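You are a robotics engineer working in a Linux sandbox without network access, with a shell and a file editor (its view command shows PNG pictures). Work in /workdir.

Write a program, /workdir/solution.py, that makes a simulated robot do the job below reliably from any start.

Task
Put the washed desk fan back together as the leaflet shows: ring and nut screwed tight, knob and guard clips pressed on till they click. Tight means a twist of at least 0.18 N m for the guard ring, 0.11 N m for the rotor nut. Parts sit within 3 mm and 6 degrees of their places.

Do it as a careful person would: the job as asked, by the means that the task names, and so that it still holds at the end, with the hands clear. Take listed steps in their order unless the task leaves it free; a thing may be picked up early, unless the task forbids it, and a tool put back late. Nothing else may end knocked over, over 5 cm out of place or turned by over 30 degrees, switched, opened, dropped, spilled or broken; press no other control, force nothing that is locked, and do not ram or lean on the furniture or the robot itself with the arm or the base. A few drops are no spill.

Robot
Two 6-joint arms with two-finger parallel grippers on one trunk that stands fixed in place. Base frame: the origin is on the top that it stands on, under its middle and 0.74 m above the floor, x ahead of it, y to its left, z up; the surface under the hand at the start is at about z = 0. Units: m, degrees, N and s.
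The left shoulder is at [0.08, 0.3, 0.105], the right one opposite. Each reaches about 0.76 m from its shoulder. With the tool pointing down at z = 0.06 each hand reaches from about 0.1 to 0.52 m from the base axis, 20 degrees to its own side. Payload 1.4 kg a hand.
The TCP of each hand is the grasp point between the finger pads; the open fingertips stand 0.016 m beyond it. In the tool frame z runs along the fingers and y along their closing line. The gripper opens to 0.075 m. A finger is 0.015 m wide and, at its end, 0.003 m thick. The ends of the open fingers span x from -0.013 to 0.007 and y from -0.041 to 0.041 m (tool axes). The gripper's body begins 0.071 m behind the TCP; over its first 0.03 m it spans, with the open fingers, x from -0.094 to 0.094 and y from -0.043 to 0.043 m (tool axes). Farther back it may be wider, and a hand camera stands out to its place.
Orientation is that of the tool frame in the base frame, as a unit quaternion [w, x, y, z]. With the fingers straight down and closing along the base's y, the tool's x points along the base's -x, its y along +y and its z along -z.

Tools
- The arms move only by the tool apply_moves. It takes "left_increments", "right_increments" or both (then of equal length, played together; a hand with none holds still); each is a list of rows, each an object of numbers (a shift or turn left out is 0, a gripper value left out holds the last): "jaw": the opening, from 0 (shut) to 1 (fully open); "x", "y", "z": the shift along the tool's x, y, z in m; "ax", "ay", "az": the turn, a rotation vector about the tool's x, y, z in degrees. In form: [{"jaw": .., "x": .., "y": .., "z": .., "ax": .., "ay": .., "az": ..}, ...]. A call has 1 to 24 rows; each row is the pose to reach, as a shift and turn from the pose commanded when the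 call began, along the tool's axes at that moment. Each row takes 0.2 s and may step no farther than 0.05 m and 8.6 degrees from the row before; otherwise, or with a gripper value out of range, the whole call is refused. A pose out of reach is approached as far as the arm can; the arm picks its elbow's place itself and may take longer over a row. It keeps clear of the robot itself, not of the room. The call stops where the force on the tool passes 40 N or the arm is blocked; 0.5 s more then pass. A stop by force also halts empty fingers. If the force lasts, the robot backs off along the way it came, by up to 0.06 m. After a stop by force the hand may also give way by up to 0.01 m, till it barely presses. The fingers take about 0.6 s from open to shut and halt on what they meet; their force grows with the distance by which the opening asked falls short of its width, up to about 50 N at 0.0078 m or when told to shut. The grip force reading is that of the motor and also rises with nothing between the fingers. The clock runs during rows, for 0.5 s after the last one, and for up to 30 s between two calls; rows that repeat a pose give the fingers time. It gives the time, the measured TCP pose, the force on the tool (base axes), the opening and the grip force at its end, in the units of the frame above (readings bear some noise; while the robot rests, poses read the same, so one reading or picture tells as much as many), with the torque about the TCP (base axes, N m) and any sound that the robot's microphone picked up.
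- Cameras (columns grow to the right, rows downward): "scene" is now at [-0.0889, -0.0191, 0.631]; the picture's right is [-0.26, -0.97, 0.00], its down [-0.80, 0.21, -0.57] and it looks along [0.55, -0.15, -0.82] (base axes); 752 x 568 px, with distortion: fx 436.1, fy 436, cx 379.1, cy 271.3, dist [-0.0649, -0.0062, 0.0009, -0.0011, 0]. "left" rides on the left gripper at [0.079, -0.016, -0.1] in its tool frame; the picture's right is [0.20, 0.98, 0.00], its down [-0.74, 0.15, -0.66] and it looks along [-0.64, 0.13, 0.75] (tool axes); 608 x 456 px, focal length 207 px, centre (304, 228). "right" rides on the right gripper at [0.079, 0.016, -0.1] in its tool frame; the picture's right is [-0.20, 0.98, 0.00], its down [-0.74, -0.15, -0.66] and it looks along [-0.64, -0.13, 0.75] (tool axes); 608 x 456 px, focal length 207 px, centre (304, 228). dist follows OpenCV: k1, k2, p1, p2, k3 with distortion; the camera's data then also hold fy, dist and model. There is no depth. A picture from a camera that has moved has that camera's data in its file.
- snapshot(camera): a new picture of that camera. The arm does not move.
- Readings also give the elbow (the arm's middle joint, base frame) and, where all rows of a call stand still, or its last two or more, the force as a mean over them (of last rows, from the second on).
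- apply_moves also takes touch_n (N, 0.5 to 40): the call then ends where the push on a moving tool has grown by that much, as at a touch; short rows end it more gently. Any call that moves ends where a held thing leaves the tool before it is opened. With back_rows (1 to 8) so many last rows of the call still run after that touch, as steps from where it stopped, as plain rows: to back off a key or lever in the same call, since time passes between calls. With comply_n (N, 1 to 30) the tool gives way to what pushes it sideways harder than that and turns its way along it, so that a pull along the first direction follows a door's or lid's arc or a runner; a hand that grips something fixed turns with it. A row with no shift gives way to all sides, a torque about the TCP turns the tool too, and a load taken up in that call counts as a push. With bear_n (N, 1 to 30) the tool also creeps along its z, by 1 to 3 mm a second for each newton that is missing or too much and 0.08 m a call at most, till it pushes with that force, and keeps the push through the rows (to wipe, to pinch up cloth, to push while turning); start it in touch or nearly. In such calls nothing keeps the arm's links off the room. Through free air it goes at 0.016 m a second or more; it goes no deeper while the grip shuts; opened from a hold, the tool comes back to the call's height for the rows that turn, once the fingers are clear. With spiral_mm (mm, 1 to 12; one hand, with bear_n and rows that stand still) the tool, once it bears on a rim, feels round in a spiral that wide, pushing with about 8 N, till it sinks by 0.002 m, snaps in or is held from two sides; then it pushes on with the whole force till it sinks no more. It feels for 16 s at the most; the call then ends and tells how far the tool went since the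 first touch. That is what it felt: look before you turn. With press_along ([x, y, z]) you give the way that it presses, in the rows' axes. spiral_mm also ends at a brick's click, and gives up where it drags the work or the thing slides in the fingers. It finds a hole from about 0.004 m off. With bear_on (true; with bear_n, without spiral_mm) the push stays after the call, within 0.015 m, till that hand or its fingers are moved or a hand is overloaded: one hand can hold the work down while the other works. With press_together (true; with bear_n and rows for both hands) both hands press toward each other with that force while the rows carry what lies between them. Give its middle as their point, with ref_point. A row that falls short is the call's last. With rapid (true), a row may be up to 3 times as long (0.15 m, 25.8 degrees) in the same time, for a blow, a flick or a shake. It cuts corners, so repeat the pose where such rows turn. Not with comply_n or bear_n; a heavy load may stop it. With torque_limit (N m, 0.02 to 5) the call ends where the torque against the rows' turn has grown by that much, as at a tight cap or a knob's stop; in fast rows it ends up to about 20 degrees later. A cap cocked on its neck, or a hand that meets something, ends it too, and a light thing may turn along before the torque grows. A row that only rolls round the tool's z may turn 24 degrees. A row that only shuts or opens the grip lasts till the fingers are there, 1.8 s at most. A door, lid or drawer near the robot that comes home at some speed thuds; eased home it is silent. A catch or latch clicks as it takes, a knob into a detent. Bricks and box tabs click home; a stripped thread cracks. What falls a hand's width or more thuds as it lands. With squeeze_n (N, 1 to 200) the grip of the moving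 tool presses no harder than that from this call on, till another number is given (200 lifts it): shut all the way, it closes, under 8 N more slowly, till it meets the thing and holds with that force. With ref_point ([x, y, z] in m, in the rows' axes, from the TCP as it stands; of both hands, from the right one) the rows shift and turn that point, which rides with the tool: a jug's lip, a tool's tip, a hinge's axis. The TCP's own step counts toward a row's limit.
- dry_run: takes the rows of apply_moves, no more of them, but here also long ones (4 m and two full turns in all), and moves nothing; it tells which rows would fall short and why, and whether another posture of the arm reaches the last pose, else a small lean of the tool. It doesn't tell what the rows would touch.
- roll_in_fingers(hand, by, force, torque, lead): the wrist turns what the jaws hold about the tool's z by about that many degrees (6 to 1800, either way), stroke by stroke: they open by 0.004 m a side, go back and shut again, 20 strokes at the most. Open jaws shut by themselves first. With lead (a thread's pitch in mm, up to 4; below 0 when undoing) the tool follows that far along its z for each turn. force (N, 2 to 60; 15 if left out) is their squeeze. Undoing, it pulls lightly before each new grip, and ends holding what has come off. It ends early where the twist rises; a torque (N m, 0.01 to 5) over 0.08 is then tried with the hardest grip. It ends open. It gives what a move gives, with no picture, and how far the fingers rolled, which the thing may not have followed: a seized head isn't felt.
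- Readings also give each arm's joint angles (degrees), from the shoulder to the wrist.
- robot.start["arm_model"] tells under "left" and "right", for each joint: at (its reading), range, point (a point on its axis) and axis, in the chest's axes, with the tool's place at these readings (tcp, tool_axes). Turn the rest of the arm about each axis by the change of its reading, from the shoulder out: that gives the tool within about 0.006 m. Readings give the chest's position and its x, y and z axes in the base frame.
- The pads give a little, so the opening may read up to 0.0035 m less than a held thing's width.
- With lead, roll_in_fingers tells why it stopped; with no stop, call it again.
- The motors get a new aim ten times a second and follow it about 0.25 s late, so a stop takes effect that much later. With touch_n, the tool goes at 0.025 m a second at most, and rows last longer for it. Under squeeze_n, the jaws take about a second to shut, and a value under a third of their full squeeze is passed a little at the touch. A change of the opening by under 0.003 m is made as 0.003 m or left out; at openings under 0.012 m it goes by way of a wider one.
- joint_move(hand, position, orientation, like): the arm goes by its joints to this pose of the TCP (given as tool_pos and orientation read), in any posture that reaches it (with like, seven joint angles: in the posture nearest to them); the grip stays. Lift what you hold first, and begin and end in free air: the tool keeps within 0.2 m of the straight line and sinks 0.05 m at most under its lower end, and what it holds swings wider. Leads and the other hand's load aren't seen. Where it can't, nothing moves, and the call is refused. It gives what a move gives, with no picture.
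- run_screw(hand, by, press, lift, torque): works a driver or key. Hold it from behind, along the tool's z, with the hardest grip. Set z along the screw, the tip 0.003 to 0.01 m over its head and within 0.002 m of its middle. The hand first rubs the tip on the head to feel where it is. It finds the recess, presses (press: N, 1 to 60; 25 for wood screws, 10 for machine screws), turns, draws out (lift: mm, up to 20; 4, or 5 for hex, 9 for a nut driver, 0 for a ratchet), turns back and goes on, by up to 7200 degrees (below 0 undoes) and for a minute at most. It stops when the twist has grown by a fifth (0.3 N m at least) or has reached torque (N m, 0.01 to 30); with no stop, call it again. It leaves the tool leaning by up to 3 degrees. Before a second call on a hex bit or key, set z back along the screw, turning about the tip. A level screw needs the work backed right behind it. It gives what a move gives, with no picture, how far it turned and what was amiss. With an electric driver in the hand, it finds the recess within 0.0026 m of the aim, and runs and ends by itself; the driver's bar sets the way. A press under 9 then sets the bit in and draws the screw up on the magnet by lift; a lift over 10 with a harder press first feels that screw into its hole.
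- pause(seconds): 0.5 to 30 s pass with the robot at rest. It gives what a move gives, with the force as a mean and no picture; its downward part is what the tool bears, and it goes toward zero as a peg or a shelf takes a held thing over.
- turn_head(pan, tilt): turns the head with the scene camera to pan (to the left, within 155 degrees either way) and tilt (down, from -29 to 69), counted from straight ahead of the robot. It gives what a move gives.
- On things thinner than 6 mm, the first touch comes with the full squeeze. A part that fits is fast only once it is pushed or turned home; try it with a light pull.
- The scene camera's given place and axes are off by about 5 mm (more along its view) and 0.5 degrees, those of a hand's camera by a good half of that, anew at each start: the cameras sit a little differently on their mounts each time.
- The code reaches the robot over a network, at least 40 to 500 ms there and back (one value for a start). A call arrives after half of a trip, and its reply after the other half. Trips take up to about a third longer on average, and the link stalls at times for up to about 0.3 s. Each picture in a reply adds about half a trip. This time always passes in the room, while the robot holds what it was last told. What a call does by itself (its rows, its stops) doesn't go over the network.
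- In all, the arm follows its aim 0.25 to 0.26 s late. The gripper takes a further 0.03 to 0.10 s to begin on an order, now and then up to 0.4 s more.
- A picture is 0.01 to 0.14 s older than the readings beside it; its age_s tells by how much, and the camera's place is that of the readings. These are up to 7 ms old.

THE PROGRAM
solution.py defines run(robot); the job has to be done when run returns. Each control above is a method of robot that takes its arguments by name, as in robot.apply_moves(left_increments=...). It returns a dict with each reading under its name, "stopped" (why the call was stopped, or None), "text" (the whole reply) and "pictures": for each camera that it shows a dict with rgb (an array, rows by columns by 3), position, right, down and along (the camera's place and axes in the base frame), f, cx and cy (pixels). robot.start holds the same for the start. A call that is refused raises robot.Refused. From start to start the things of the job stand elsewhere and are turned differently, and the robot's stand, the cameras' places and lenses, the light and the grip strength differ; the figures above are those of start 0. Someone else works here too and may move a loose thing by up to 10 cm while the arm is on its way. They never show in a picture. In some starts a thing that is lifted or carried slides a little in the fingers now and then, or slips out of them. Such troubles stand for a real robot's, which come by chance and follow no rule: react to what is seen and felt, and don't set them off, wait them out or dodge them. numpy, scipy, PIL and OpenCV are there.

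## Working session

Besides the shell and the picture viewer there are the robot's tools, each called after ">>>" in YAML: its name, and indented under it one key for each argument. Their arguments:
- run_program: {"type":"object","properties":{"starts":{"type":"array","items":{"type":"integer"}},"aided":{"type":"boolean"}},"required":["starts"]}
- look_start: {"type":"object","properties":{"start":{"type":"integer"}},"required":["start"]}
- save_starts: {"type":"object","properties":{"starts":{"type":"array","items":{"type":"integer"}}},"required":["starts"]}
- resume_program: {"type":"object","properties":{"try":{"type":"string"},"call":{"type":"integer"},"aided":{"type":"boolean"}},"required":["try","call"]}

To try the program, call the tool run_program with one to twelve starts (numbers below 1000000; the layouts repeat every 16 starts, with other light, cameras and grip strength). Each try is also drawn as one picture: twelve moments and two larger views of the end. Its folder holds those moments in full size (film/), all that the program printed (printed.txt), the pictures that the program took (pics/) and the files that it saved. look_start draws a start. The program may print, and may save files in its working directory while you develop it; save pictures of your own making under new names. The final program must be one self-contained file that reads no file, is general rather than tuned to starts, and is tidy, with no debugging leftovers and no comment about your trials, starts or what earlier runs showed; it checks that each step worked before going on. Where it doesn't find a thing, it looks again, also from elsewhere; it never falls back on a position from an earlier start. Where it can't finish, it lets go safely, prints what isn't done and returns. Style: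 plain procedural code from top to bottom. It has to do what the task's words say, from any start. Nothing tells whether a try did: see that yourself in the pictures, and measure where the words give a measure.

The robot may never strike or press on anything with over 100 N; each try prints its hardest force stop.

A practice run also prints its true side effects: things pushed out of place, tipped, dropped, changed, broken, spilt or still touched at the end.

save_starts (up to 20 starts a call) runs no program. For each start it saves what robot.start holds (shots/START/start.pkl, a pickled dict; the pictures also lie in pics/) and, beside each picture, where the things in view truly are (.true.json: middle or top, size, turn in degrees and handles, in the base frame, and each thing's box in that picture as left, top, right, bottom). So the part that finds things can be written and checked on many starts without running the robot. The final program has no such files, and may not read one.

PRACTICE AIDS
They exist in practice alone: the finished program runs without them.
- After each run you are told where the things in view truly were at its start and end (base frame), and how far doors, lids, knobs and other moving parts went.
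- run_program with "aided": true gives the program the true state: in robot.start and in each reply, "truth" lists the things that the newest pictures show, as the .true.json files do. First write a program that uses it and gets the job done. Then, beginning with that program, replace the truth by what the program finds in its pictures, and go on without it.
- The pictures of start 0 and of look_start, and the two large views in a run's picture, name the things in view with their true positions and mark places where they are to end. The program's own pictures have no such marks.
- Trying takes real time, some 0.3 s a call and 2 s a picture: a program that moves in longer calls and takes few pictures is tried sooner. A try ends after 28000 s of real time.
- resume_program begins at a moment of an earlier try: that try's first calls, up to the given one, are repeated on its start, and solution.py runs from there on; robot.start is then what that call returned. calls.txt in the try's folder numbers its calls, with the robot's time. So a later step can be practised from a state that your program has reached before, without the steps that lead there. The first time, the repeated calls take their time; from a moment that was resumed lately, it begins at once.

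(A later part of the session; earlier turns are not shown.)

View /workdir/v/a.png

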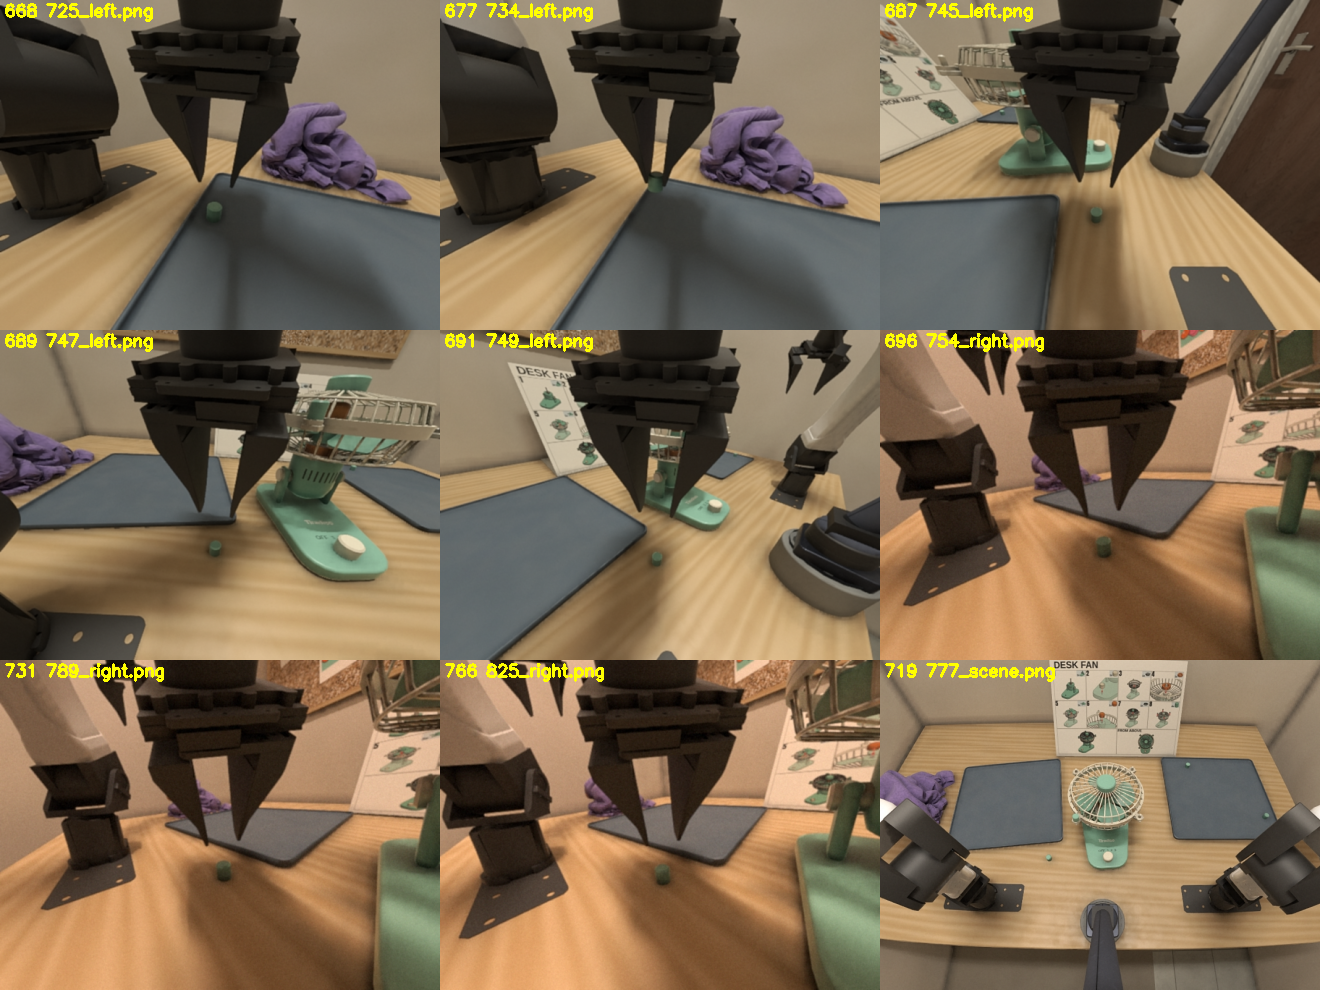

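```bash
cd /workdir && cat dev/hooks.py && cat src/e_fitting.py && cp dev/stub.py solution.py
```

```text
def true_rel(item, rel):
    T = TRUTH.get('now', []); B = [t for t in T if t['name'] == 'desk fan body']; P = [t for t in T if NAMES.get(t['name']) == item['kind']]
    if not B or not P: return ''
    p = min(P, key=lambda t: norm(np.array(t['centre']) - middle_of(item))); b = true_pose(B[0])
    e = apply(rel, UP * height_of(item) / 2) - apply(inv(b), p['centre'])
    return 'ERR %.1f %.1f %.1f tilt %s' % (*e * 1e3, p.get('tilt'))
def _shot(v, name): v['i'] = ncall(); SHOTS[ncall()] = slim(v)
hook('look', after=_shot)
hook('fit', after=lambda vs, views, things, others=(), **k: DRAWN.append(([slim(v) for v in vs], [slim_thing(t) for t in things], [slim_thing(t) for t in others])))
hook('need', before=lambda c, t: c or log('TROUBLE', t))
def _traced(step):
    def f(*a):
        try: return step(*a)
        except RuntimeError: raise
        except Exception: log('BUG', traceback.format_exc()); raise
    f.__name__ = step.__name__; return f
_attempt = attempt
def attempt(step, *a):
    log('=====', step.__name__, *a); 'kind' in (part('body') or {}) and checkpoint(str(a))
    return _attempt(_traced(step), *a)
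survey = _traced(survey); empty_hands = _traced(empty_hands)
hook('calibrate', after=lambda n, v: log('calibrate', n.astype(int)))
hook('level_stand', after=lambda r, v: log('stand', ps(STAND['pose'])))
hook('find_parts', after=lambda r, *a: log('found', ' '.join('%s %.2f (%.0f %.0f)' % (t['kind'], t.get('merit', 0), *t['pose'][:2, 3] * 1e3) for t in WORLD), 'back %.2f' % FLOOR['back'], {h: round(v, 2) for h, v in FLOOR['side'].items()}))
_ex = lambda hand, item: log('examine', hand, item['kind'], ps(item['pose']), 'f%.2f' % item['fits'], truly(item['kind'], item['pose']), dn())
hook('examine', after=_ex, fail=lambda item: _ex('-', item))
hook('fit_fan', after=lambda r, *a: _M[0] and part('body')['fits'] or log('fan', ps(part('body')['pose']), 'f%.2f l%.2f' % (part('body')['fits'], part('body')['lugs']), dn()))
hook('work_spot', after=lambda r, f: log('spot', ps(r)))
def _ch(r, hand, item, goals, lift, force=0):
    if r[1] is None: return log('choose', hand, item['kind'], 'none')
    T, G = item['pose'] @ r[1], r[2] @ r[1]
    log('choose', hand, item['kind'], 'merit %.2f tilt %.0f aside %.0f %.0f' % (r[0], math.acos(-T[2, 2]) / DEG, wrap(heading_of(T) - bearing(hand, T[:3, 3])) / DEG, wrap(heading_of(G) - bearing(hand, G[:3, 3])) / DEG), 'pinch', apply(r[1], PINCH) * 1e3)
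hook('choose', after=_ch)
hook('take', after=lambda r, hand, item, grip: log('take', hand, item['kind'], 'f%.2f gap %.1f' % (item['fits'], finger_gap(hand) * 1e3), 'grip err', gap(inv(grip), item['grip'])[:3] * 1e3, dn()),
     fail=lambda hand, item, grip: log('take failed f%.2f gap %.1f' % (item['fits'], finger_gap(hand) * 1e3), dn()))
_G = [None]
def _sl(hand, rel=None):
    item = ARM[hand]['load']; g = gap(_G[0], item['grip']); fan = part('body')
    log('  load', item['kind'], 'f%.2f' % item['fits'], 'dgrip', np.round(np.r_[g[:3] * 1e3, g[3:] / DEG], 1), *(['rel', ps(rel), 'w%.2f fan f%.2f l%.2f' % (item['last'], fan['fits'], fan['lugs']), true_rel(item, rel)] if rel is not None else []), dn())
_M = [False]
def _bm(hand, *a): _M[0] = True; _G[0] = ARM[hand]['load']['grip'].copy()
def _am(r, hand, *a): _M[0] = False; _sl(hand, r)
hook('measure', before=_bm, after=_am, fail=lambda hand, *a: _am(None, hand))
hook('see_load', before=lambda hand, *a: _M[0] or _G.__setitem__(0, ARM[hand]['load']['grip'].copy()), after=lambda r, hand, v: _M[0] or _sl(hand), fail=lambda hand, v: _M[0] or _sl(hand))
hook('watch', after=lambda r, hand, s: log('watch', hand, r, 'dist %.0f' % (1e3 * norm(apply(tool_now(hand), ARM[hand]['camera'][:3, 3]) - s.mean(0)))))
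hook('travel', after=lambda r, hand, q: r or log('no travel', hand, None if q is None else ps(true_tool(hand, q))))
hook('line_up', before=lambda hand, eyes, place, across: log('line_up', ps(place)))
hook('dip', after=lambda r, hand, p, d: log('  dip %.1f' % (d * 1e3), r, NOW['reply'][hand + '_ft_force']))
hook('press', after=lambda r, hand, p, a, b: log('  press', a, b, r, NOW['reply'][hand + '_ft_force'], 'z %.1f' % (tool_now(hand)[2, 3] * 1e3)))
def _in(r, views, item):
    t = DRAWN[-1][1][0]
    log('inspect', r, item['kind'], ps(inv(part('body')['pose']) @ t['pose']), 'f%.2f l%.2f' % (t['fits'], t.get('lugs', 0)), truly(item['kind'], t['pose']), truly('body', t['pose']), dn())
hook('sits', after=_in)
hook('find_stray', after=lambda r, item: log('stray', bool(r), item['kind'], ps(inv(part('body')['pose']) @ item['pose']), 'f%.2f l%.2f' % (item['fits'], item['lugs']), dn()))
hook('widest_stroke', after=lambda r, hand, item: log('stroke', hand, np.degrees(r[1:])))
hook('twist', after=lambda r, hand: _TW.append('%.0f:%.2f' % (heading_of(tool_now(hand)) / DEG, r)))
_TW = []
def _sj(r, hand, opening):
    if _TW: log('  twists', ' '.join(dict.fromkeys(_TW)), 'turned', [round(t['turned'] / DEG) for t in FITTED if 'turned' in t]); _TW.clear()
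hook('set_jaw', after=_sj)
hook('turn_over', before=lambda hand, item: log('turn_over', hand, ps(item['pose'])))
hook('hand_across', before=lambda hand, item, *a: log('hand_across', hand, ps(item['pose'])))
hook('put_down', before=lambda hand, tools: log('put_down', hand, len(tools), ps(tools[0] @ ARM[hand]['load']['grip'])))
hook('map_rims', after=lambda r, v, item: len(FLOOR['rims']) and log('  rim at %.0f' % (1e3 * np.linalg.norm(FLOOR['rims'][:, :2] - item['pose'][:2, 3], axis=1).min())))
_Z = [0]
def _hf(r, hand): log('  holds_fast', r, 'risen max', _Z[0])
hook('holds_fast', after=_hf)


# ----------------------------------------------------------------- fitting
# A thing is a dict with its kind, its pose and its doubt: how far that pose may be off, along
# and about the base axes or those of its frame. Fitting moves things till their outlines lie on
# the pictures' edges.

RIGID, STEADY, LOOSE = (1e-6, 1e-6), (0.4 * MM, 0.08 * DEG), (4 * MM, 1 * DEG)    # how far a view may sway


def thing(kind, place, across=3 * MM, up=1.5 * MM, lean=0.3 * DEG, turn=2 * DEG):
    doubt = np.array([across, across, up, lean, lean, turn])
    return dict(kind=kind, shape=SHAPES[kind], pose=place, doubt=doubt, fits=0., lugs=0.)


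def colour_share(rgb, colour):
    """From 0 to 1, how much these pixels look like the colour."""
    r, g, b = np.moveaxis(np.log(np.asarray(rgb, np.float32) + 6), -1, 0)
    if colour == 'green':
        value = (np.minimum(g - r, g - b) - 0.05) / 0.08
    elif colour == 'orange':
        value = (r - g - 0.42) / 0.2
    else:
        value = np.minimum((r - g + 0.04) / 0.06, (0.33 - r + g) / 0.1)
    return np.clip(value + 0.5, 0, 1)


def blockers(view, things):
    """The solids that may hide something in this view, each with its pose."""
    found = [(t['pose'], s) for t in things for s in t['shape']['solids']]
    for hand, (q, slack, opening) in view['arms'].items():
        if (hand, 'solids') not in view:
            view[hand, 'solids'] = gripper_solids(opening)
        own = view['pose'] @ inv(ARM[hand]['camera'] @ ARM[hand]['mount'])
        tool = own if hand == view['name'] else true_tool(hand, q, slack)
        found += [(tool, s) for s in view[hand, 'solids']]
    return found


def unhidden(eye, points, solids, own):
    """Whether each point is seen from the eye. Own names the solid whose outline it is part of."""
    seen = np.ones(len(points), bool)
    length = np.linalg.norm(points - eye, axis=1)
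    ways = (points - eye) / length[:, None]
    for place, s in solids:
        centre = apply(place, s['centre']) - eye
        near = np.flatnonzero(seen & (centre @ centre - (ways @ centre) ** 2 < s['radius'] ** 2) & (own != id(s)))
        normals = s['planes'][:, :3] @ place[:3, :3].T
        rate = ways[near] @ normals.T
        cross = -(normals @ (eye - place[:3, 3]) + s['planes'][:, 3]) / np.where(np.abs(rate) < 1e-9, 1e-9, rate)
        enter, leave = np.where(rate < 0, cross, 0).max(1), np.where(rate < 0, 9, cross).min(1)
        seen[near] = np.minimum(leave, length[near]) - enter < np.where(leave > length[near] - MM, 1.2 * MM, 0.)
    return seen


def outline_of(view, place, s, spacing):
    """Points and tangents round a solid's silhouette."""
    local = apply(inv(view['pose']) @ place, s['points'])
    if local[:, 2].min() < 0.005:
        return np.zeros((0, 2, 3))
    flat = local[:, :2] / local[:, 2:] * view['f']
    order = cv2.convexHull(flat.astype(np.float32), returnPoints=False).ravel()
    order = np.append(order, order[0])
    way = np.append(0, np.cumsum(np.linalg.norm(np.diff(flat[order], axis=0), axis=1) + 1e-9))
    stops = np.linspace(0, way[-1], int(np.clip(way[-1] / spacing, 12, 240)), endpoint=False)
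    k = np.searchsorted(way, stops, 'right') - 1
    a, b = s['points'][order[k]], s['points'][order[k + 1]]
    points = a + (b - a) * ((stops - way[k]) / np.diff(way)[k])[:, None]
    return np.stack([points, (b - a) / np.linalg.norm(b - a, axis=1)[:, None]], 1)


def traces(view, item, solids, spacing=2.5):
    """The visible points of a thing's outlines, edges and wires, with their normals in the picture."""
    form, place, eye = item['shape'], item['pose'], view['pose'][:3, 3]
    to_eye = apply(inv(place), eye) - form['edges'][:, 0]
    facing = np.einsum('nkj,nj->nk', form['edges'][:, 2:], to_eye / np.linalg.norm(to_eye, axis=1)[:, None]).max(1) > 0.05
    groups = [('edge', 0, form['edges'][facing, :2]), ('wire', 0, form['wires'])]
    groups += [(s['colour'], id(s), outline_of(view, place, s, spacing)) for s in form['solids'] if s['colour']]
    rows = np.vstack([g[2] for g in groups])
    sort, own = (np.repeat([g[k] for g in groups], [len(g[2]) for g in groups]) for k in (0, 1))
    points = apply(place, rows[:, 0])
    pixels = project(view, points)
    along = project(view, points + 1e-4 * rows[:, 1] @ place[:3, :3].T) - pixels
    along /= np.linalg.norm(along, axis=1)[:, None] + 1e-12
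    depth = apply(inv(view['pose']), points)[:, 2]
    keep = inside(view, pixels, 3) & (depth > 0.02)
    keep[keep] = unhidden(eye, points[keep], solids, own[keep])
    last = len(keep) - 1 - np.unique(np.round(pixels[::-1] / 1.5) @ [1, 4096], return_index=True)[1]
    keep &= np.isin(np.arange(len(keep)), last) | (own != 0)
    return dict(local=rows[keep, 0], points=points[keep], pixels=pixels[keep], sort=sort[keep], own=own[keep],
                normals=along[keep, ::-1] * [1, -1], scale=view['f'][0] / depth[keep])


def find_edges(view, trace, span):
    """For each traced point: how far along its normal the picture's edge lies, and how clear it is."""
    if 'smooth' not in view:
        view['smooth'] = cv2.GaussianBlur(view['rgb'].astype(np.float32), (0, 0), 0.6)
    steps = np.arange(-span - 4, span + 4.1, 0.5)
    line = trace['pixels'][:, None] + steps[:, None] * trace['normals'][:, None]
    sideways = trace['normals'][:, None, ::-1] * [1, -1]
    profile = sum(sample(view['smooth'], line + k * sideways) for k in (-1, 0, 1)) / 3
    shifted = lambda k: profile[:, 8 + k:len(steps) - 8 + k]
    level = np.sqrt(shifted(0).mean(2) + 25)
    strength = np.linalg.norm(shifted(1) - shifted(-1), axis=2) / level
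    for colour in ('green', 'orange', 'cream'):
        rows = trace['sort'] == colour
        within, beyond = colour_share(shifted(-4)[rows], colour), colour_share(shifted(4)[rows], colour)
        strength[rows] *= (0.15 + 0.85 * within) * (1 - 0.4 * beyond * (colour != 'cream'))
    for k, rows in ((3, trace['scale'] < 1000), (5, trace['scale'] >= 1000)):
        rows = rows & (trace['sort'] == 'wire')
        ridge = (2 * shifted(0) - shifted(k) - shifted(-k))[rows].mean(2)
        strength[rows] = np.maximum(ridge - 0.3 * np.abs(shifted(k) - shifted(-k))[rows].mean(2), 0) / level[rows]
    steps, before, here, after = steps[9:-9], strength[:, :-2], strength[:, 1:-1], strength[:, 2:]
    merit = np.sqrt(here) * ((here >= before) & (here > after)) * np.exp(-0.5 * (steps / (0.6 * span)) ** 2)
    rows, best = np.arange(len(merit)), merit.argmax(1)
    before, here, after = before[rows, best], here[rows, best], after[rows, best]
    offset = steps[best] + np.clip(0.25 * (after - before) / np.maximum(2 * here - before - after, 1e-6), -0.25, 0.25)
    return offset, np.clip((here - 0.25) / 0.9, 0, 1) * (merit[rows, best] > 0)


def right_colour(views, item, others):
    """How much of a small part's face has its colour in these views."""
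    s = item['shape']['solids'][0]
    points, shares = apply(item['pose'], s['centre'] + 0.7 * (s['points'] - s['centre'])), [[1.]]
    for view in views:
        pixels = project(view, points)
        seen = inside(view, pixels) & unhidden(view['pose'][:3, 3], points, blockers(view, others), np.zeros(len(points)))
        shares.append(colour_share(sample(view['rgb'], pixels[None])[0], s['colour'])[seen])
    return np.concatenate(shares).mean()


def leeway(item):
    """The steps that the doubt stands for, as columns; the last one is a spin about the thing's own axis."""
    frame = item.get('frame', pose(item['pose'][:3, 3]))
    lever = np.block([[np.eye(3), skew(frame[:3, 3] - item['pose'][:3, 3])], [np.zeros((3, 3)), np.eye(3)]])
    spin = np.append(np.zeros(3), item.get('spin', 0.) * item['pose'][:3, 2])
    return np.c_[lever @ np.kron(np.eye(2), frame[:3, :3]) * item['doubt'], spin]


def fit(views, things, others=(), spans=(3, 2.2, 1.5, 1, 0.7), sways=None):
    """Refines the things' poses, and a little the views'. Each thing is told how well it fits: in all, at its lugs
    and in the last view.

    Bright things look a little larger than they are, so in each view each outline may swell or shrink."""
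    views = [dict(view, doubt=np.repeat(sway, 3)) for view, sway in zip(views, sways or [STEADY] * len(views))]
    movers = list(things) + views
    first = [m['pose'] for m in movers]
    swell = np.zeros(len(things) * len(views))
    prior = block_diag(*[np.linalg.inv(s @ s.T) for s in map(leeway, movers)], np.eye(len(swell)) / 0.4 ** 2)
    for span in spans:
        rows, misses, weights, notes = [np.zeros((0, len(prior)))], [[]], [[]], [np.zeros((0, 3))]
        for v, view in enumerate(views):
            solids = blockers(view, list(things) + list(others))
            for k, item in enumerate(things):
                trace = traces(view, item, solids)
                points = trace['points']
                if len(points) < 4:
                    continue
                pixels = round(np.clip(span * MM * np.median(trace['scale']), 2 + (span > 2), 12))
                offset, clarity = find_edges(view, trace, pixels)
                slope = np.stack([((project(view, points + e) - trace['pixels']) * trace['normals']).sum(1)
                                  for e in 1e-5 * np.eye(3)], 1) / 1e-5
                j = np.zeros((len(points), len(prior)))
                for m, sign in ((k, 1), (len(things) + v, -1)):
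                    j[:, 6 * m:6 * m + 6] = sign * np.c_[slope, np.cross(points - movers[m]['pose'][:3, 3], slope)]
                outer = j[:, 6 * len(movers) + v * len(things) + k] = trace['own'] != 0
                rows, misses = rows + [j / pixels], misses + [(offset - outer * swell[v * len(things) + k]) / pixels]
                weights.append(clarity)
                notes.append(np.c_[np.tile([k, v], (len(points), 1)), np.linalg.norm(trace['local'][:, :2], axis=1)])
        j, miss, clarity, note = (np.concatenate(a) for a in (rows, misses, weights, notes))
        drift = np.concatenate([gap(a, m['pose']) for a, m in zip(first, movers)] + [swell])
        step = np.zeros(len(prior))
        for width in (0.6, 0.4, 0.3, 0.3):
            weight = 5 * clarity / (1 + ((miss - j @ step) / width) ** 2) ** 2
            step = np.linalg.solve(j.T * weight @ j + prior, j.T * weight @ miss - prior @ drift)
        for k, mover in enumerate(movers):
            mover['pose'] = nudged(mover['pose'], step[6 * k:6 * k + 6])
        swell += step[6 * len(movers):]
    hit = (np.abs(miss - j @ step) < 0.4) * np.minimum(1, 3 * clarity)
    share = lambda chosen, usual=0.: (hit[chosen].sum() + usual * max(0, 20 - chosen.sum())) / max(20, chosen.sum())
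    owner, seer, radius = note.T
    for k, item in enumerate(things):
        item.update(fits=share(owner == k), lugs=share((owner == k) & (radius > 0.094), 0.35),
                    last=share((owner == k) & (seer == len(views) - 1), 0.35))
        if not item['shape']['folds']:
            item['fits'] *= min(1., 0.15 + 1.6 * right_colour(views, item, [t for t in (*things, *others) if t is not item]))
    return views


def edge_field(view, blur):
    """Per pixel, how surely an edge runs there and which way: the structure tensor, normalised."""
    if ('field', blur) not in view:
        image = np.sqrt(cv2.GaussianBlur(view['rgb'].astype(np.float32), (0, 0), 0.7) + 15)
        gx, gy = (cv2.Sobel(image, cv2.CV_32F, *d) / 8 for d in ((1, 0), (0, 1)))
        parts = np.stack([(gx * gx - gy * gy).sum(2), 2 * (gx * gy).sum(2), (gx * gx + gy * gy).sum(2)], 2)
        parts = parts[..., :2] / (parts[..., 2:] + 0.3 ** 2)
        view['field', blur] = cv2.GaussianBlur(parts, (0, 0), blur)
    return view['field', blur]


def scores(view, item, steps, blur, others=()):
    """How well the thing's traces lie on edges of the picture after each of these steps."""
    trace = traces(view, item, blockers(view, [item, *others]))
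    pick = np.unique(np.linspace(0, len(trace['points']) - 1, 300).astype(int))[:len(trace['points'])]
    if len(pick) < 8:
        return np.zeros(len(steps))
    arms, (nx, ny) = trace['points'][pick] - item['pose'][:3, 3], trace['normals'][pick].T
    pixels = project(view, trace['points'][pick] + steps[:, None, :3] + np.cross(steps[:, None, 3:], arms))
    field = sample(edge_field(view, blur), pixels) * inside(view, pixels)[..., None]
    return (field[..., 0] * (nx * nx - ny * ny) + field[..., 1] * 2 * nx * ny).mean(1)


def search(views, item, others=(), seed=0):
    """Moves the thing to the place within its doubt where it lies best on the pictures' edges."""
    draws = np.random.default_rng(seed).standard_normal((1200, 7)).clip(-2.2, 2.2) @ leeway(item).T
    draws[0] = 0
    for size, blur, count in ((1., 3., 1200), (0.4, 1.5, 600), (0.15, 1., 600)):
        merit = sum(scores(view, item, draws[:count] * size, blur, others) for view in views)
        item['pose'] = nudged(item['pose'], size * draws[merit.argmax()])
    return item
```

>>> run_program:
  starts: [265,271,237,281,285,287,282,283]
  aided: true

```text
start 265: the program ran to its end; ended at 2111 s after 1085 calls; force stops 0; side effects: none; picture: runs/058_start265/film.png
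truly, at the start (base frame, m): desk fan body middle [0.409, -0.045, 0.084], turned -81.0 degrees; rear guard middle [0.371, 0.378, 0.036], turned 87.0 degrees; fan rotor middle [0.304, -0.279, 0.02], turned -55.0 degrees; front guard middle [0.447, -0.432, 0.029], turned -90.0 degrees; speed knob middle [0.238, 0.224, 0.013], turned 77.0 degrees; guard ring middle [0.5, 0.086, 0.006], turned -31.0 degrees; rotor nut middle [0.4, 0.18, 0.015], turned 170.0 degrees; guard clip middle [0.213, 0.339, 0.013], turned -178.0 degrees; guard clip middle [0.244, 0.281, 0.013], turned 8.0 degrees; guard clip middle [0.504, -0.287, 0.013], turned 3.0 degrees; guard clip middle [0.301, -0.494, 0.013], turned -70.0 degrees; left fan tray middle [0.357, 0.294, 0.006], turned -83.0 degrees; right fan tray middle [0.385, -0.365, 0.006], turned -90.0 degrees; daisy t-shirt middle [0.332, 0.587, 0.044], its own corners (two of the hem, then the upper outer ends) [[0.34, 0.493, 0.003], [0.314, 0.597, 0.002], [0.461, 0.506, 0.012], [0.273, 0.518, 0.001]], the middle of its top edge [0.364, 0.697, 0.005], 12% lying open; desk fan leaflet middle [0.647, -0.045, 0.133], turned -90.0 degrees
truly, at the end (base frame, m): desk fan body middle [0.238, -0.008, 0.084], turned -85.0 degrees; rear guard middle [0.272, -0.005, 0.136], turned 5.0 degrees; fan rotor middle [0.272, -0.005, 0.141], turned 2.0 degrees; front guard middle [0.272, -0.005, 0.177], turned 5.0 degrees; speed knob middle [0.16, -0.015, 0.03], turned -2.0 degrees; guard ring middle [0.272, -0.005, 0.115], turned -64.0 degrees; rotor nut middle [0.272, -0.005, 0.166], turned 139.0 degrees; guard clip middle [0.19, -0.151, 0.008], turned 48.0 degrees; guard clip middle [0.195, 0.06, 0.165], turned 24.0 degrees; guard clip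 middle [0.503, -0.287, 0.013], turned 3.0 degrees; daisy t-shirt middle [0.332, 0.587, 0.044], its own corners (two of the hem, then the upper outer ends) [[0.34, 0.493, 0.003], [0.314, 0.597, 0.002], [0.461, 0.506, 0.012], [0.273, 0.518, 0.001]], the middle of its top edge [0.364, 0.697, 0.005], 12% lying open; right fan tray middle [0.385, -0.365, 0.006], turned -90.0 degrees; left fan tray middle [0.357, 0.294, 0.006], turned -83.0 degrees
Setback: the clip is not where it was seen.
Setback: the clip is not where it was seen.
Setback: cannot make out the clip in the fingers.
Setback: cannot make out the clip in the fingers.
Setback: no way over the place of the clip.
Setback: cannot get a close look.
Setback: the clip is not where it was seen.
Setback: cannot make out the clip in the fingers.
Setback: cannot get a close look.
Not done: mount clip, mount clip, mount clip

start 271: the program ran to its end; ended at 1700 s after 738 calls; force stops 0; side effects: none; picture: runs/058_start271/film.png
truly, at the start (base frame, m): desk fan body middle [0.422, -0.08, 0.084], turned 95.0 degrees; rear guard middle [0.365, 0.378, 0.036], turned 2.0 degrees; fan rotor middle [0.292, -0.298, 0.02], turned -53.0 degrees; front guard middle [0.44, -0.446, 0.029], turned -88.0 degrees; speed knob middle [0.376, 0.168, 0.013], turned -88.0 degrees; guard ring middle [0.442, 0.164, 0.011], turned -74.0 degrees; rotor nut middle [0.301, 0.137, 0.015], turned -35.0 degrees; guard clip middle [0.24, 0.128, 0.013], turned 4.0 degrees; guard clip middle [0.269, 0.245, 0.013], turned -86.0 degrees; guard clip middle [0.317, -0.532, 0.013], turned -37.0 degrees; left fan tray middle [0.368, 0.272, 0.006], turned -87.0 degrees; right fan tray middle [0.376, -0.381, 0.006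], turned -88.0 degrees; daisy t-shirt middle [0.332, 0.587, 0.044], its own corners (two of the hem, then the upper outer ends) [[0.34, 0.493, 0.003], [0.314, 0.597, 0.002], [0.461, 0.506, 0.012], [0.273, 0.518, 0.001]], the middle of its top edge [0.364, 0.697, 0.005], 12% lying open; desk fan leaflet middle [0.647, -0.045, 0.133], turned -90.0 degrees
truly, at the end (base frame, m): desk fan body middle [0.285, -0.046, 0.084], turned 91.0 degrees; rear guard middle [0.251, -0.047, 0.136], turned 1.0 degrees; fan rotor middle [0.251, -0.047, 0.141], turned 0.0 degrees; front guard middle [0.251, -0.046, 0.177], turned 1.0 degrees; guard ring middle [0.251, -0.047, 0.115], turned -116.0 degrees; rotor nut middle [0.251, -0.047, 0.166], turned -54.0 degrees; guard clip middle [0.178, 0.023, 0.165], turned -50.0 degrees; guard clip middle [0.321, 0.026, 0.165], turned -119.0 degrees; guard clip middle [0.181, -0.12, 0.165], turned -68.0 degrees; guard clip middle [0.324, -0.117, 0.165], turned -178.0 degrees; daisy t-shirt middle [0.332, 0.587, 0.044], its own corners (two of the hem, then the upper outer ends) [[0.34, 0.493, 0.003], [0.314, 0.597, 0.002], [0.461, 0.506, 0.012], [0.273, 0.518, 0.001]], the middle of its top edge [0.364, 0.697, 0.005], 12% lying open; right fan tray middle [0.376, -0.381, 0.006], turned -88.0 degrees; left fan tray middle [0.368, 0.272, 0.006], turned -87.0 degrees
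Setback: the rear guard has been moved.
The fan is put together.

start 237: the program ran to its end; ended at 1644 s after 848 calls; force stops 0; side effects: none; picture: runs/058_start237/film.png
truly, at the start (base frame, m): desk fan body middle [0.419, 0.2, 0.084], turned -88.0 degrees; rear guard middle [0.443, 0.537, 0.036], turned -90.0 degrees; fan rotor middle [0.304, -0.079, 0.02], turned -55.0 degrees; front guard middle [0.447, -0.232, 0.029], turned -90.0 degrees; speed knob middle [0.385, 0.343, 0.013], turned 114.0 degrees; guard ring middle [0.475, 0.365, 0.011], turned -90.0 degrees; rotor nut middle [0.339, 0.391, 0.015], turned 90.0 degrees; guard clip middle [0.261, 0.461, 0.013], turned -66.0 degrees; guard clip middle [0.22, 0.298, 0.008], turned -55.0 degrees; guard clip middle [0.212, -0.313, 0.008], turned 132.0 degrees; guard clip middle [0.335, -0.222, 0.013], turned -56.0 degrees; right fan tray middle [0.385, -0.165, 0.006], turned -90.0 degrees; left fan tray middle [0.385, 0.475, 0.006], turned -90.0 degrees; desk fan leaflet middle [0.647, 0.155, 0.133], turned -90.0 degrees
truly, at the end (base frame, m): desk fan body middle [0.232, 0.141, 0.084], turned -88.0 degrees; rear guard middle [0.266, 0.142, 0.136], turned -179.0 degrees; fan rotor middle [0.266, 0.142, 0.141], turned -10.0 degrees; front guard middle [0.266, 0.142, 0.177], turned 1.0 degrees; speed knob middle [0.154, 0.139, 0.03], turned 9.0 degrees; guard ring middle [0.266, 0.142, 0.115], turned 164.0 degrees; rotor nut middle [0.266, 0.142, 0.166], turned 35.0 degrees; guard clip middle [0.338, 0.071, 0.165], turned -147.0 degrees; guard clip middle [0.193, 0.212, 0.165], turned -18.0 degrees; guard clip middle [0.196, 0.069, 0.165], turned 81.0 degrees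; guard clip middle [0.336, 0.214, 0.165], turned 35.0 degrees; left fan tray middle [0.385, 0.475, 0.006], turned -90.0 degrees; right fan tray middle [0.385, -0.165, 0.006], turned -90.0 degrees; daisy t-shirt middle [0.332, 0.787, 0.044], its own corners (two of the hem, then the upper outer ends) [[0.34, 0.693, 0.003], [0.314, 0.797, 0.002], [0.461, 0.706, 0.012], [0.273, 0.718, 0.001]], the middle of its top edge [0.364, 0.897, 0.005], 12% lying open
Setback: the clip has been moved.
The fan is put together.

start 281: the program ran to its end; ended at 1626 s after 754 calls; force stops 0; side effects: none; picture: runs/058_start281/film.png
truly, at the start (base frame, m): desk fan body middle [0.409, -0.045, 0.084], turned -81.0 degrees; rear guard middle [0.371, 0.378, 0.036], turned 87.0 degrees; fan rotor middle [0.304, -0.279, 0.02], turned -55.0 degrees; front guard middle [0.447, -0.432, 0.029], turned -90.0 degrees; speed knob middle [0.238, 0.224, 0.013], turned 77.0 degrees; guard ring middle [0.5, 0.086, 0.006], turned -31.0 degrees; rotor nut middle [0.4, 0.18, 0.015], turned 170.0 degrees; guard clip middle [0.213, 0.339, 0.013], turned -178.0 degrees; guard clip middle [0.244, 0.281, 0.013], turned 8.0 degrees; guard clip middle [0.504, -0.287, 0.013], turned 3.0 degrees; guard clip middle [0.301, -0.494, 0.013], turned -70.0 degrees; left fan tray middle [0.357, 0.294, 0.006], turned -83.0 degrees; right fan tray middle [0.385, -0.365, 0.006], turned -90.0 degrees; daisy t-shirt middle [0.332, 0.587, 0.044], its own corners (two of the hem, then the upper outer ends) [[0.34, 0.493, 0.003], [0.314, 0.597, 0.002], [0.461, 0.506, 0.012], [0.273, 0.518, 0.001]], the middle of its top edge [0.364, 0.697, 0.005], 12% lying open; desk fan leaflet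 middle [0.647, -0.045, 0.133], turned -90.0 degrees
truly, at the end (base frame, m): desk fan body middle [0.239, -0.009, 0.084], turned -87.0 degrees; rear guard middle [0.273, -0.008, 0.136], turned 3.0 degrees; fan rotor middle [0.273, -0.007, 0.141], turned 1.0 degrees; front guard middle [0.274, -0.008, 0.177], turned 3.0 degrees; speed knob middle [0.161, -0.013, 0.03], turned -9.0 degrees; guard ring middle [0.273, -0.007, 0.115], turned -62.0 degrees; rotor nut middle [0.273, -0.007, 0.166], turned 132.0 degrees; guard clip middle [0.198, 0.06, 0.165], turned -157.0 degrees; guard clip middle [0.206, -0.083, 0.165], turned -6.0 degrees; guard clip middle [0.349, -0.075, 0.165], turned 55.0 degrees; guard clip middle [0.34, 0.068, 0.165], turned 24.0 degrees; daisy t-shirt middle [0.332, 0.587, 0.044], its own corners (two of the hem, then the upper outer ends) [[0.34, 0.493, 0.003], [0.314, 0.597, 0.002], [0.461, 0.506, 0.012], [0.273, 0.518, 0.001]], the middle of its top edge [0.364, 0.697, 0.005], 12% lying open; right fan tray middle [0.385, -0.365, 0.006], turned -90.0 degrees; left fan tray middle [0.357, 0.294, 0.006], turned -83.0 degrees
Setback: cannot lift the front guard.
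The fan is put together.

start 285: the program ran to its end; ended at 1892 s after 923 calls; force stops 0; side effects: none; picture: runs/058_start285/film.png
truly, at the start (base frame, m): desk fan body middle [0.419, 0.2, 0.084], turned -88.0 degrees; rear guard middle [0.443, 0.537, 0.036], turned -90.0 degrees; fan rotor middle [0.304, -0.079, 0.02], turned -55.0 degrees; front guard middle [0.447, -0.232, 0.029], turned -90.0 degrees; speed knob middle [0.385, 0.343, 0.013], turned 114.0 degrees; guard ring middle [0.475, 0.365, 0.011], turned -90.0 degrees; rotor nut middle [0.339, 0.391, 0.015], turned 90.0 degrees; guard clip middle [0.261, 0.461, 0.013], turned -66.0 degrees; guard clip middle [0.22, 0.298, 0.008], turned -55.0 degrees; guard clip middle [0.212, -0.313, 0.008], turned 132.0 degrees; guard clip middle [0.335, -0.222, 0.013], turned -56.0 degrees; right fan tray middle [0.385, -0.165, 0.006], turned -90.0 degrees; left fan tray middle [0.385, 0.475, 0.006], turned -90.0 degrees; desk fan leaflet middle [0.647, 0.155, 0.133], turned -90.0 degrees
truly, at the end (base frame, m): desk fan body middle [0.233, 0.142, 0.084], turned -90.0 degrees; rear guard middle [0.267, 0.142, 0.136], turned 179.0 degrees; fan rotor middle [0.267, 0.142, 0.141], turned -3.0 degrees; front guard middle [0.267, 0.141, 0.177], turned 0.0 degrees; speed knob middle [0.155, 0.142, 0.03], turned 5.0 degrees; guard ring middle [0.267, 0.141, 0.115], turned -164.0 degrees; rotor nut middle [0.267, 0.141, 0.166], turned 37.0 degrees; guard clip middle [0.337, 0.069, 0.165], turned -147.0 degrees; guard clip middle [0.196, 0.214, 0.165], turned -19.0 degrees; guard clip middle [0.194, 0.071, 0.165], turned 74.0 degrees; guard clip middle [0.339, 0.212, 0.165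], turned 109.0 degrees; left fan tray middle [0.385, 0.475, 0.006], turned -90.0 degrees; right fan tray middle [0.385, -0.165, 0.006], turned -90.0 degrees; daisy t-shirt middle [0.332, 0.787, 0.044], its own corners (two of the hem, then the upper outer ends) [[0.34, 0.693, 0.003], [0.314, 0.797, 0.002], [0.461, 0.706, 0.012], [0.273, 0.718, 0.001]], the middle of its top edge [0.364, 0.897, 0.005], 12% lying open
Setback: the clip does not click.
Setback: missed the clip.
The fan is put together.

start 287: the program ran to its end; ended at 1443 s after 757 calls; force stops 0; side effects: none; picture: runs/058_start287/film.png
truly, at the start (base frame, m): desk fan body middle [0.422, -0.08, 0.084], turned 95.0 degrees; rear guard middle [0.365, 0.378, 0.036], turned 2.0 degrees; fan rotor middle [0.292, -0.298, 0.02], turned -53.0 degrees; front guard middle [0.44, -0.446, 0.029], turned -88.0 degrees; speed knob middle [0.376, 0.168, 0.013], turned -88.0 degrees; guard ring middle [0.442, 0.164, 0.011], turned -74.0 degrees; rotor nut middle [0.301, 0.137, 0.015], turned -35.0 degrees; guard clip middle [0.24, 0.128, 0.013], turned 4.0 degrees; guard clip middle [0.269, 0.245, 0.013], turned -86.0 degrees; guard clip middle [0.317, -0.532, 0.013], turned -37.0 degrees; left fan tray middle [0.368, 0.272, 0.006], turned -87.0 degrees; right fan tray middle [0.376, -0.381, 0.006], turned -88.0 degrees; daisy t-shirt middle [0.332, 0.587, 0.044], its own corners (two of the hem, then the upper outer ends) [[0.34, 0.493, 0.003], [0.314, 0.597, 0.002], [0.461, 0.506, 0.012], [0.273, 0.518, 0.001]], the middle of its top edge [0.364, 0.697, 0.005], 12% lying open; desk fan leaflet middle [0.647, -0.045, 0.133], turned -90.0 degrees
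truly, at the end (base frame, m): desk fan body middle [0.283, -0.043, 0.084], turned 91.0 degrees; rear guard middle [0.249, -0.043, 0.136], turned -90.0 degrees; fan rotor middle [0.249, -0.043, 0.141], turned -1.0 degrees; front guard middle [0.249, -0.044, 0.177], turned 1.0 degrees; guard ring middle [0.249, -0.044, 0.115], turned -125.0 degrees; rotor nut middle [0.249, -0.044, 0.166], turned -57.0 degrees; guard clip middle [0.32, 0.028, 0.165], turned 14.0 degrees; guard clip middle [0.177, 0.028, 0.165], turned -54.0 degrees; guard clip middle [0.178, -0.115, 0.165], turned -82.0 degrees; guard clip middle [0.321, -0.115, 0.165], turned -173.0 degrees; daisy t-shirt middle [0.332, 0.587, 0.044], its own corners (two of the hem, then the upper outer ends) [[0.34, 0.493, 0.003], [0.314, 0.597, 0.002], [0.461, 0.506, 0.012], [0.273, 0.518, 0.001]], the middle of its top edge [0.364, 0.697, 0.005], 12% lying open; right fan tray middle [0.376, -0.381, 0.006], turned -88.0 degrees; left fan tray middle [0.368, 0.272, 0.006], turned -87.0 degrees
Setback: the ring has been moved.
The fan is put together.

start 282: the program ran to its end; ended at 1638 s after 815 calls; force stops 0; side effects: none; picture: runs/058_start282/film.png
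truly, at the start (base frame, m): desk fan body middle [0.423, -0.152, 0.084], turned -82.0 degrees; rear guard middle [0.441, 0.268, 0.036], turned -99.0 degrees; fan rotor middle [0.304, -0.379, 0.02], turned -55.0 degrees; front guard middle [0.447, -0.532, 0.029], turned -90.0 degrees; speed knob middle [0.217, -0.002, 0.008], turned 21.0 degrees; guard ring middle [0.498, -0.014, 0.006], turned 117.0 degrees; rotor nut middle [0.261, 0.268, 0.015], turned -10.0 degrees; guard clip middle [0.213, 0.151, 0.008], turned -59.0 degrees; guard clip middle [0.287, 0.133, 0.013], turned -9.0 degrees; guard clip middle [0.239, -0.654, 0.007], turned -174.0 degrees; guard clip middle [0.276, -0.658, 0.007], turned -1.0 degrees; left fan tray middle [0.385, 0.175, 0.006], turned -90.0 degrees; right fan tray middle [0.385, -0.465, 0.006], turned -90.0 degrees; daisy t-shirt middle [0.332, 0.487, 0.044], its own corners (two of the hem, then the upper outer ends) [[0.34, 0.393, 0.003], [0.314, 0.497, 0.002], [0.461, 0.406, 0.012], [0.273, 0.418, 0.001]], the middle of its top edge [0.364, 0.597, 0.005], 12% lying open; desk fan leaflet middle [0.647, -0.145, 0.133], turned -90.0 degrees
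truly, at the end (base frame, m): desk fan body middle [0.316, -0.125, 0.084], turned -79.0 degrees; rear guard middle [0.349, -0.119, 0.136], turned -169.0 degrees; fan rotor middle [0.35, -0.119, 0.141], turned 5.0 degrees; front guard middle [0.349, -0.118, 0.177], turned 11.0 degrees; speed knob middle [0.24, -0.14, 0.03], turned 8.0 degrees; guard ring middle [0.35, -0.119, 0.115], turned 55.0 degrees; rotor nut middle [0.35, -0.119, 0.166], turned -14.0 degrees; guard clip middle [0.265, -0.063, 0.165], turned -110.0 degrees; guard clip middle [0.293, -0.203, 0.165], turned -22.0 degrees; guard clip middle [0.405, -0.035, 0.165], turned 134.0 degrees; guard clip middle [0.433, -0.175, 0.165], turned -110.0 degrees; daisy t-shirt middle [0.332, 0.487, 0.044], its own corners (two of the hem, then the upper outer ends) [[0.34, 0.393, 0.003], [0.314, 0.497, 0.002], [0.461, 0.406, 0.012], [0.273, 0.418, 0.001]], the middle of its top edge [0.364, 0.597, 0.005], 12% lying open; right fan tray middle [0.385, -0.465, 0.006], turned -90.0 degrees; left fan tray middle [0.385, 0.175, 0.006], turned -90.0 degrees
The fan is put together.

start 283: the program ran to its end; ended at 1657 s after 802 calls; force stops 0; side effects: none; picture: runs/058_start283/film.png
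truly, at the start (base frame, m): desk fan body middle [0.394, -0.112, 0.084], turned 72.0 degrees; rear guard middle [0.383, 0.27, 0.036], turned -85.0 degrees; fan rotor middle [0.304, -0.379, 0.02], turned -55.0 degrees; front guard middle [0.447, -0.532, 0.029], turned -90.0 degrees; speed knob middle [0.509, 0.153, 0.013], turned -125.0 degrees; guard ring middle [0.483, 0.068, 0.011], turned -39.0 degrees; rotor nut middle [0.442, 0.137, 0.015], turned 177.0 degrees; guard clip middle [0.237, 0.274, 0.013], turned 167.0 degrees; guard clip middle [0.384, 0.156, 0.013], turned -125.0 degrees; guard clip middle [0.214, -0.502, 0.008], turned -4.0 degrees; guard clip middle [0.318, -0.553, 0.013], turned 32.0 degrees; left fan tray middle [0.374, 0.185, 0.006], turned -86.0 degrees; right fan tray middle [0.385, -0.465, 0.006], turned -90.0 degrees; daisy t-shirt middle [0.332, 0.487, 0.044], its own corners (two of the hem, then the upper outer ends) [[0.34, 0.393, 0.003], [0.314, 0.497, 0.002], [0.461, 0.406, 0.012], [0.273, 0.418, 0.001]], the middle of its top edge [0.364, 0.597, 0.005], 12% lying open; desk fan leaflet middle [0.647, -0.145, 0.133], turned -90.0 degrees
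truly, at the end (base frame, m): desk fan body middle [0.289, -0.079, 0.084], turned 83.0 degrees; rear guard middle [0.254, -0.074, 0.136], turned -98.0 degrees; fan rotor middle [0.255, -0.074, 0.141], turned -9.0 degrees; front guard middle [0.254, -0.075, 0.177], turned -8.0 degrees; guard ring middle [0.255, -0.074, 0.115], turned -84.0 degrees; rotor nut middle [0.255, -0.074, 0.166], turned 132.0 degrees; guard clip middle [0.193, 0.006, 0.165], turned 51.0 degrees; guard clip middle [0.335, -0.013, 0.165], turned -138.0 degrees; guard clip middle [0.174, -0.136, 0.165], turned 31.0 degrees; guard clip middle [0.316, -0.155, 0.165], turned -176.0 degrees; daisy t-shirt middle [0.332, 0.487, 0.044], its own corners (two of the hem, then the upper outer ends) [[0.34, 0.393, 0.003], [0.314, 0.497, 0.002], [0.461, 0.406, 0.012], [0.273, 0.418, 0.001]], the middle of its top edge [0.364, 0.597, 0.005], 12% lying open; right fan tray middle [0.385, -0.465, 0.006], turned -90.0 degrees; left fan tray middle [0.374, 0.185, 0.006], turned -86.0 degrees
Setback: the front guard has been moved.
The fan is put together.
```

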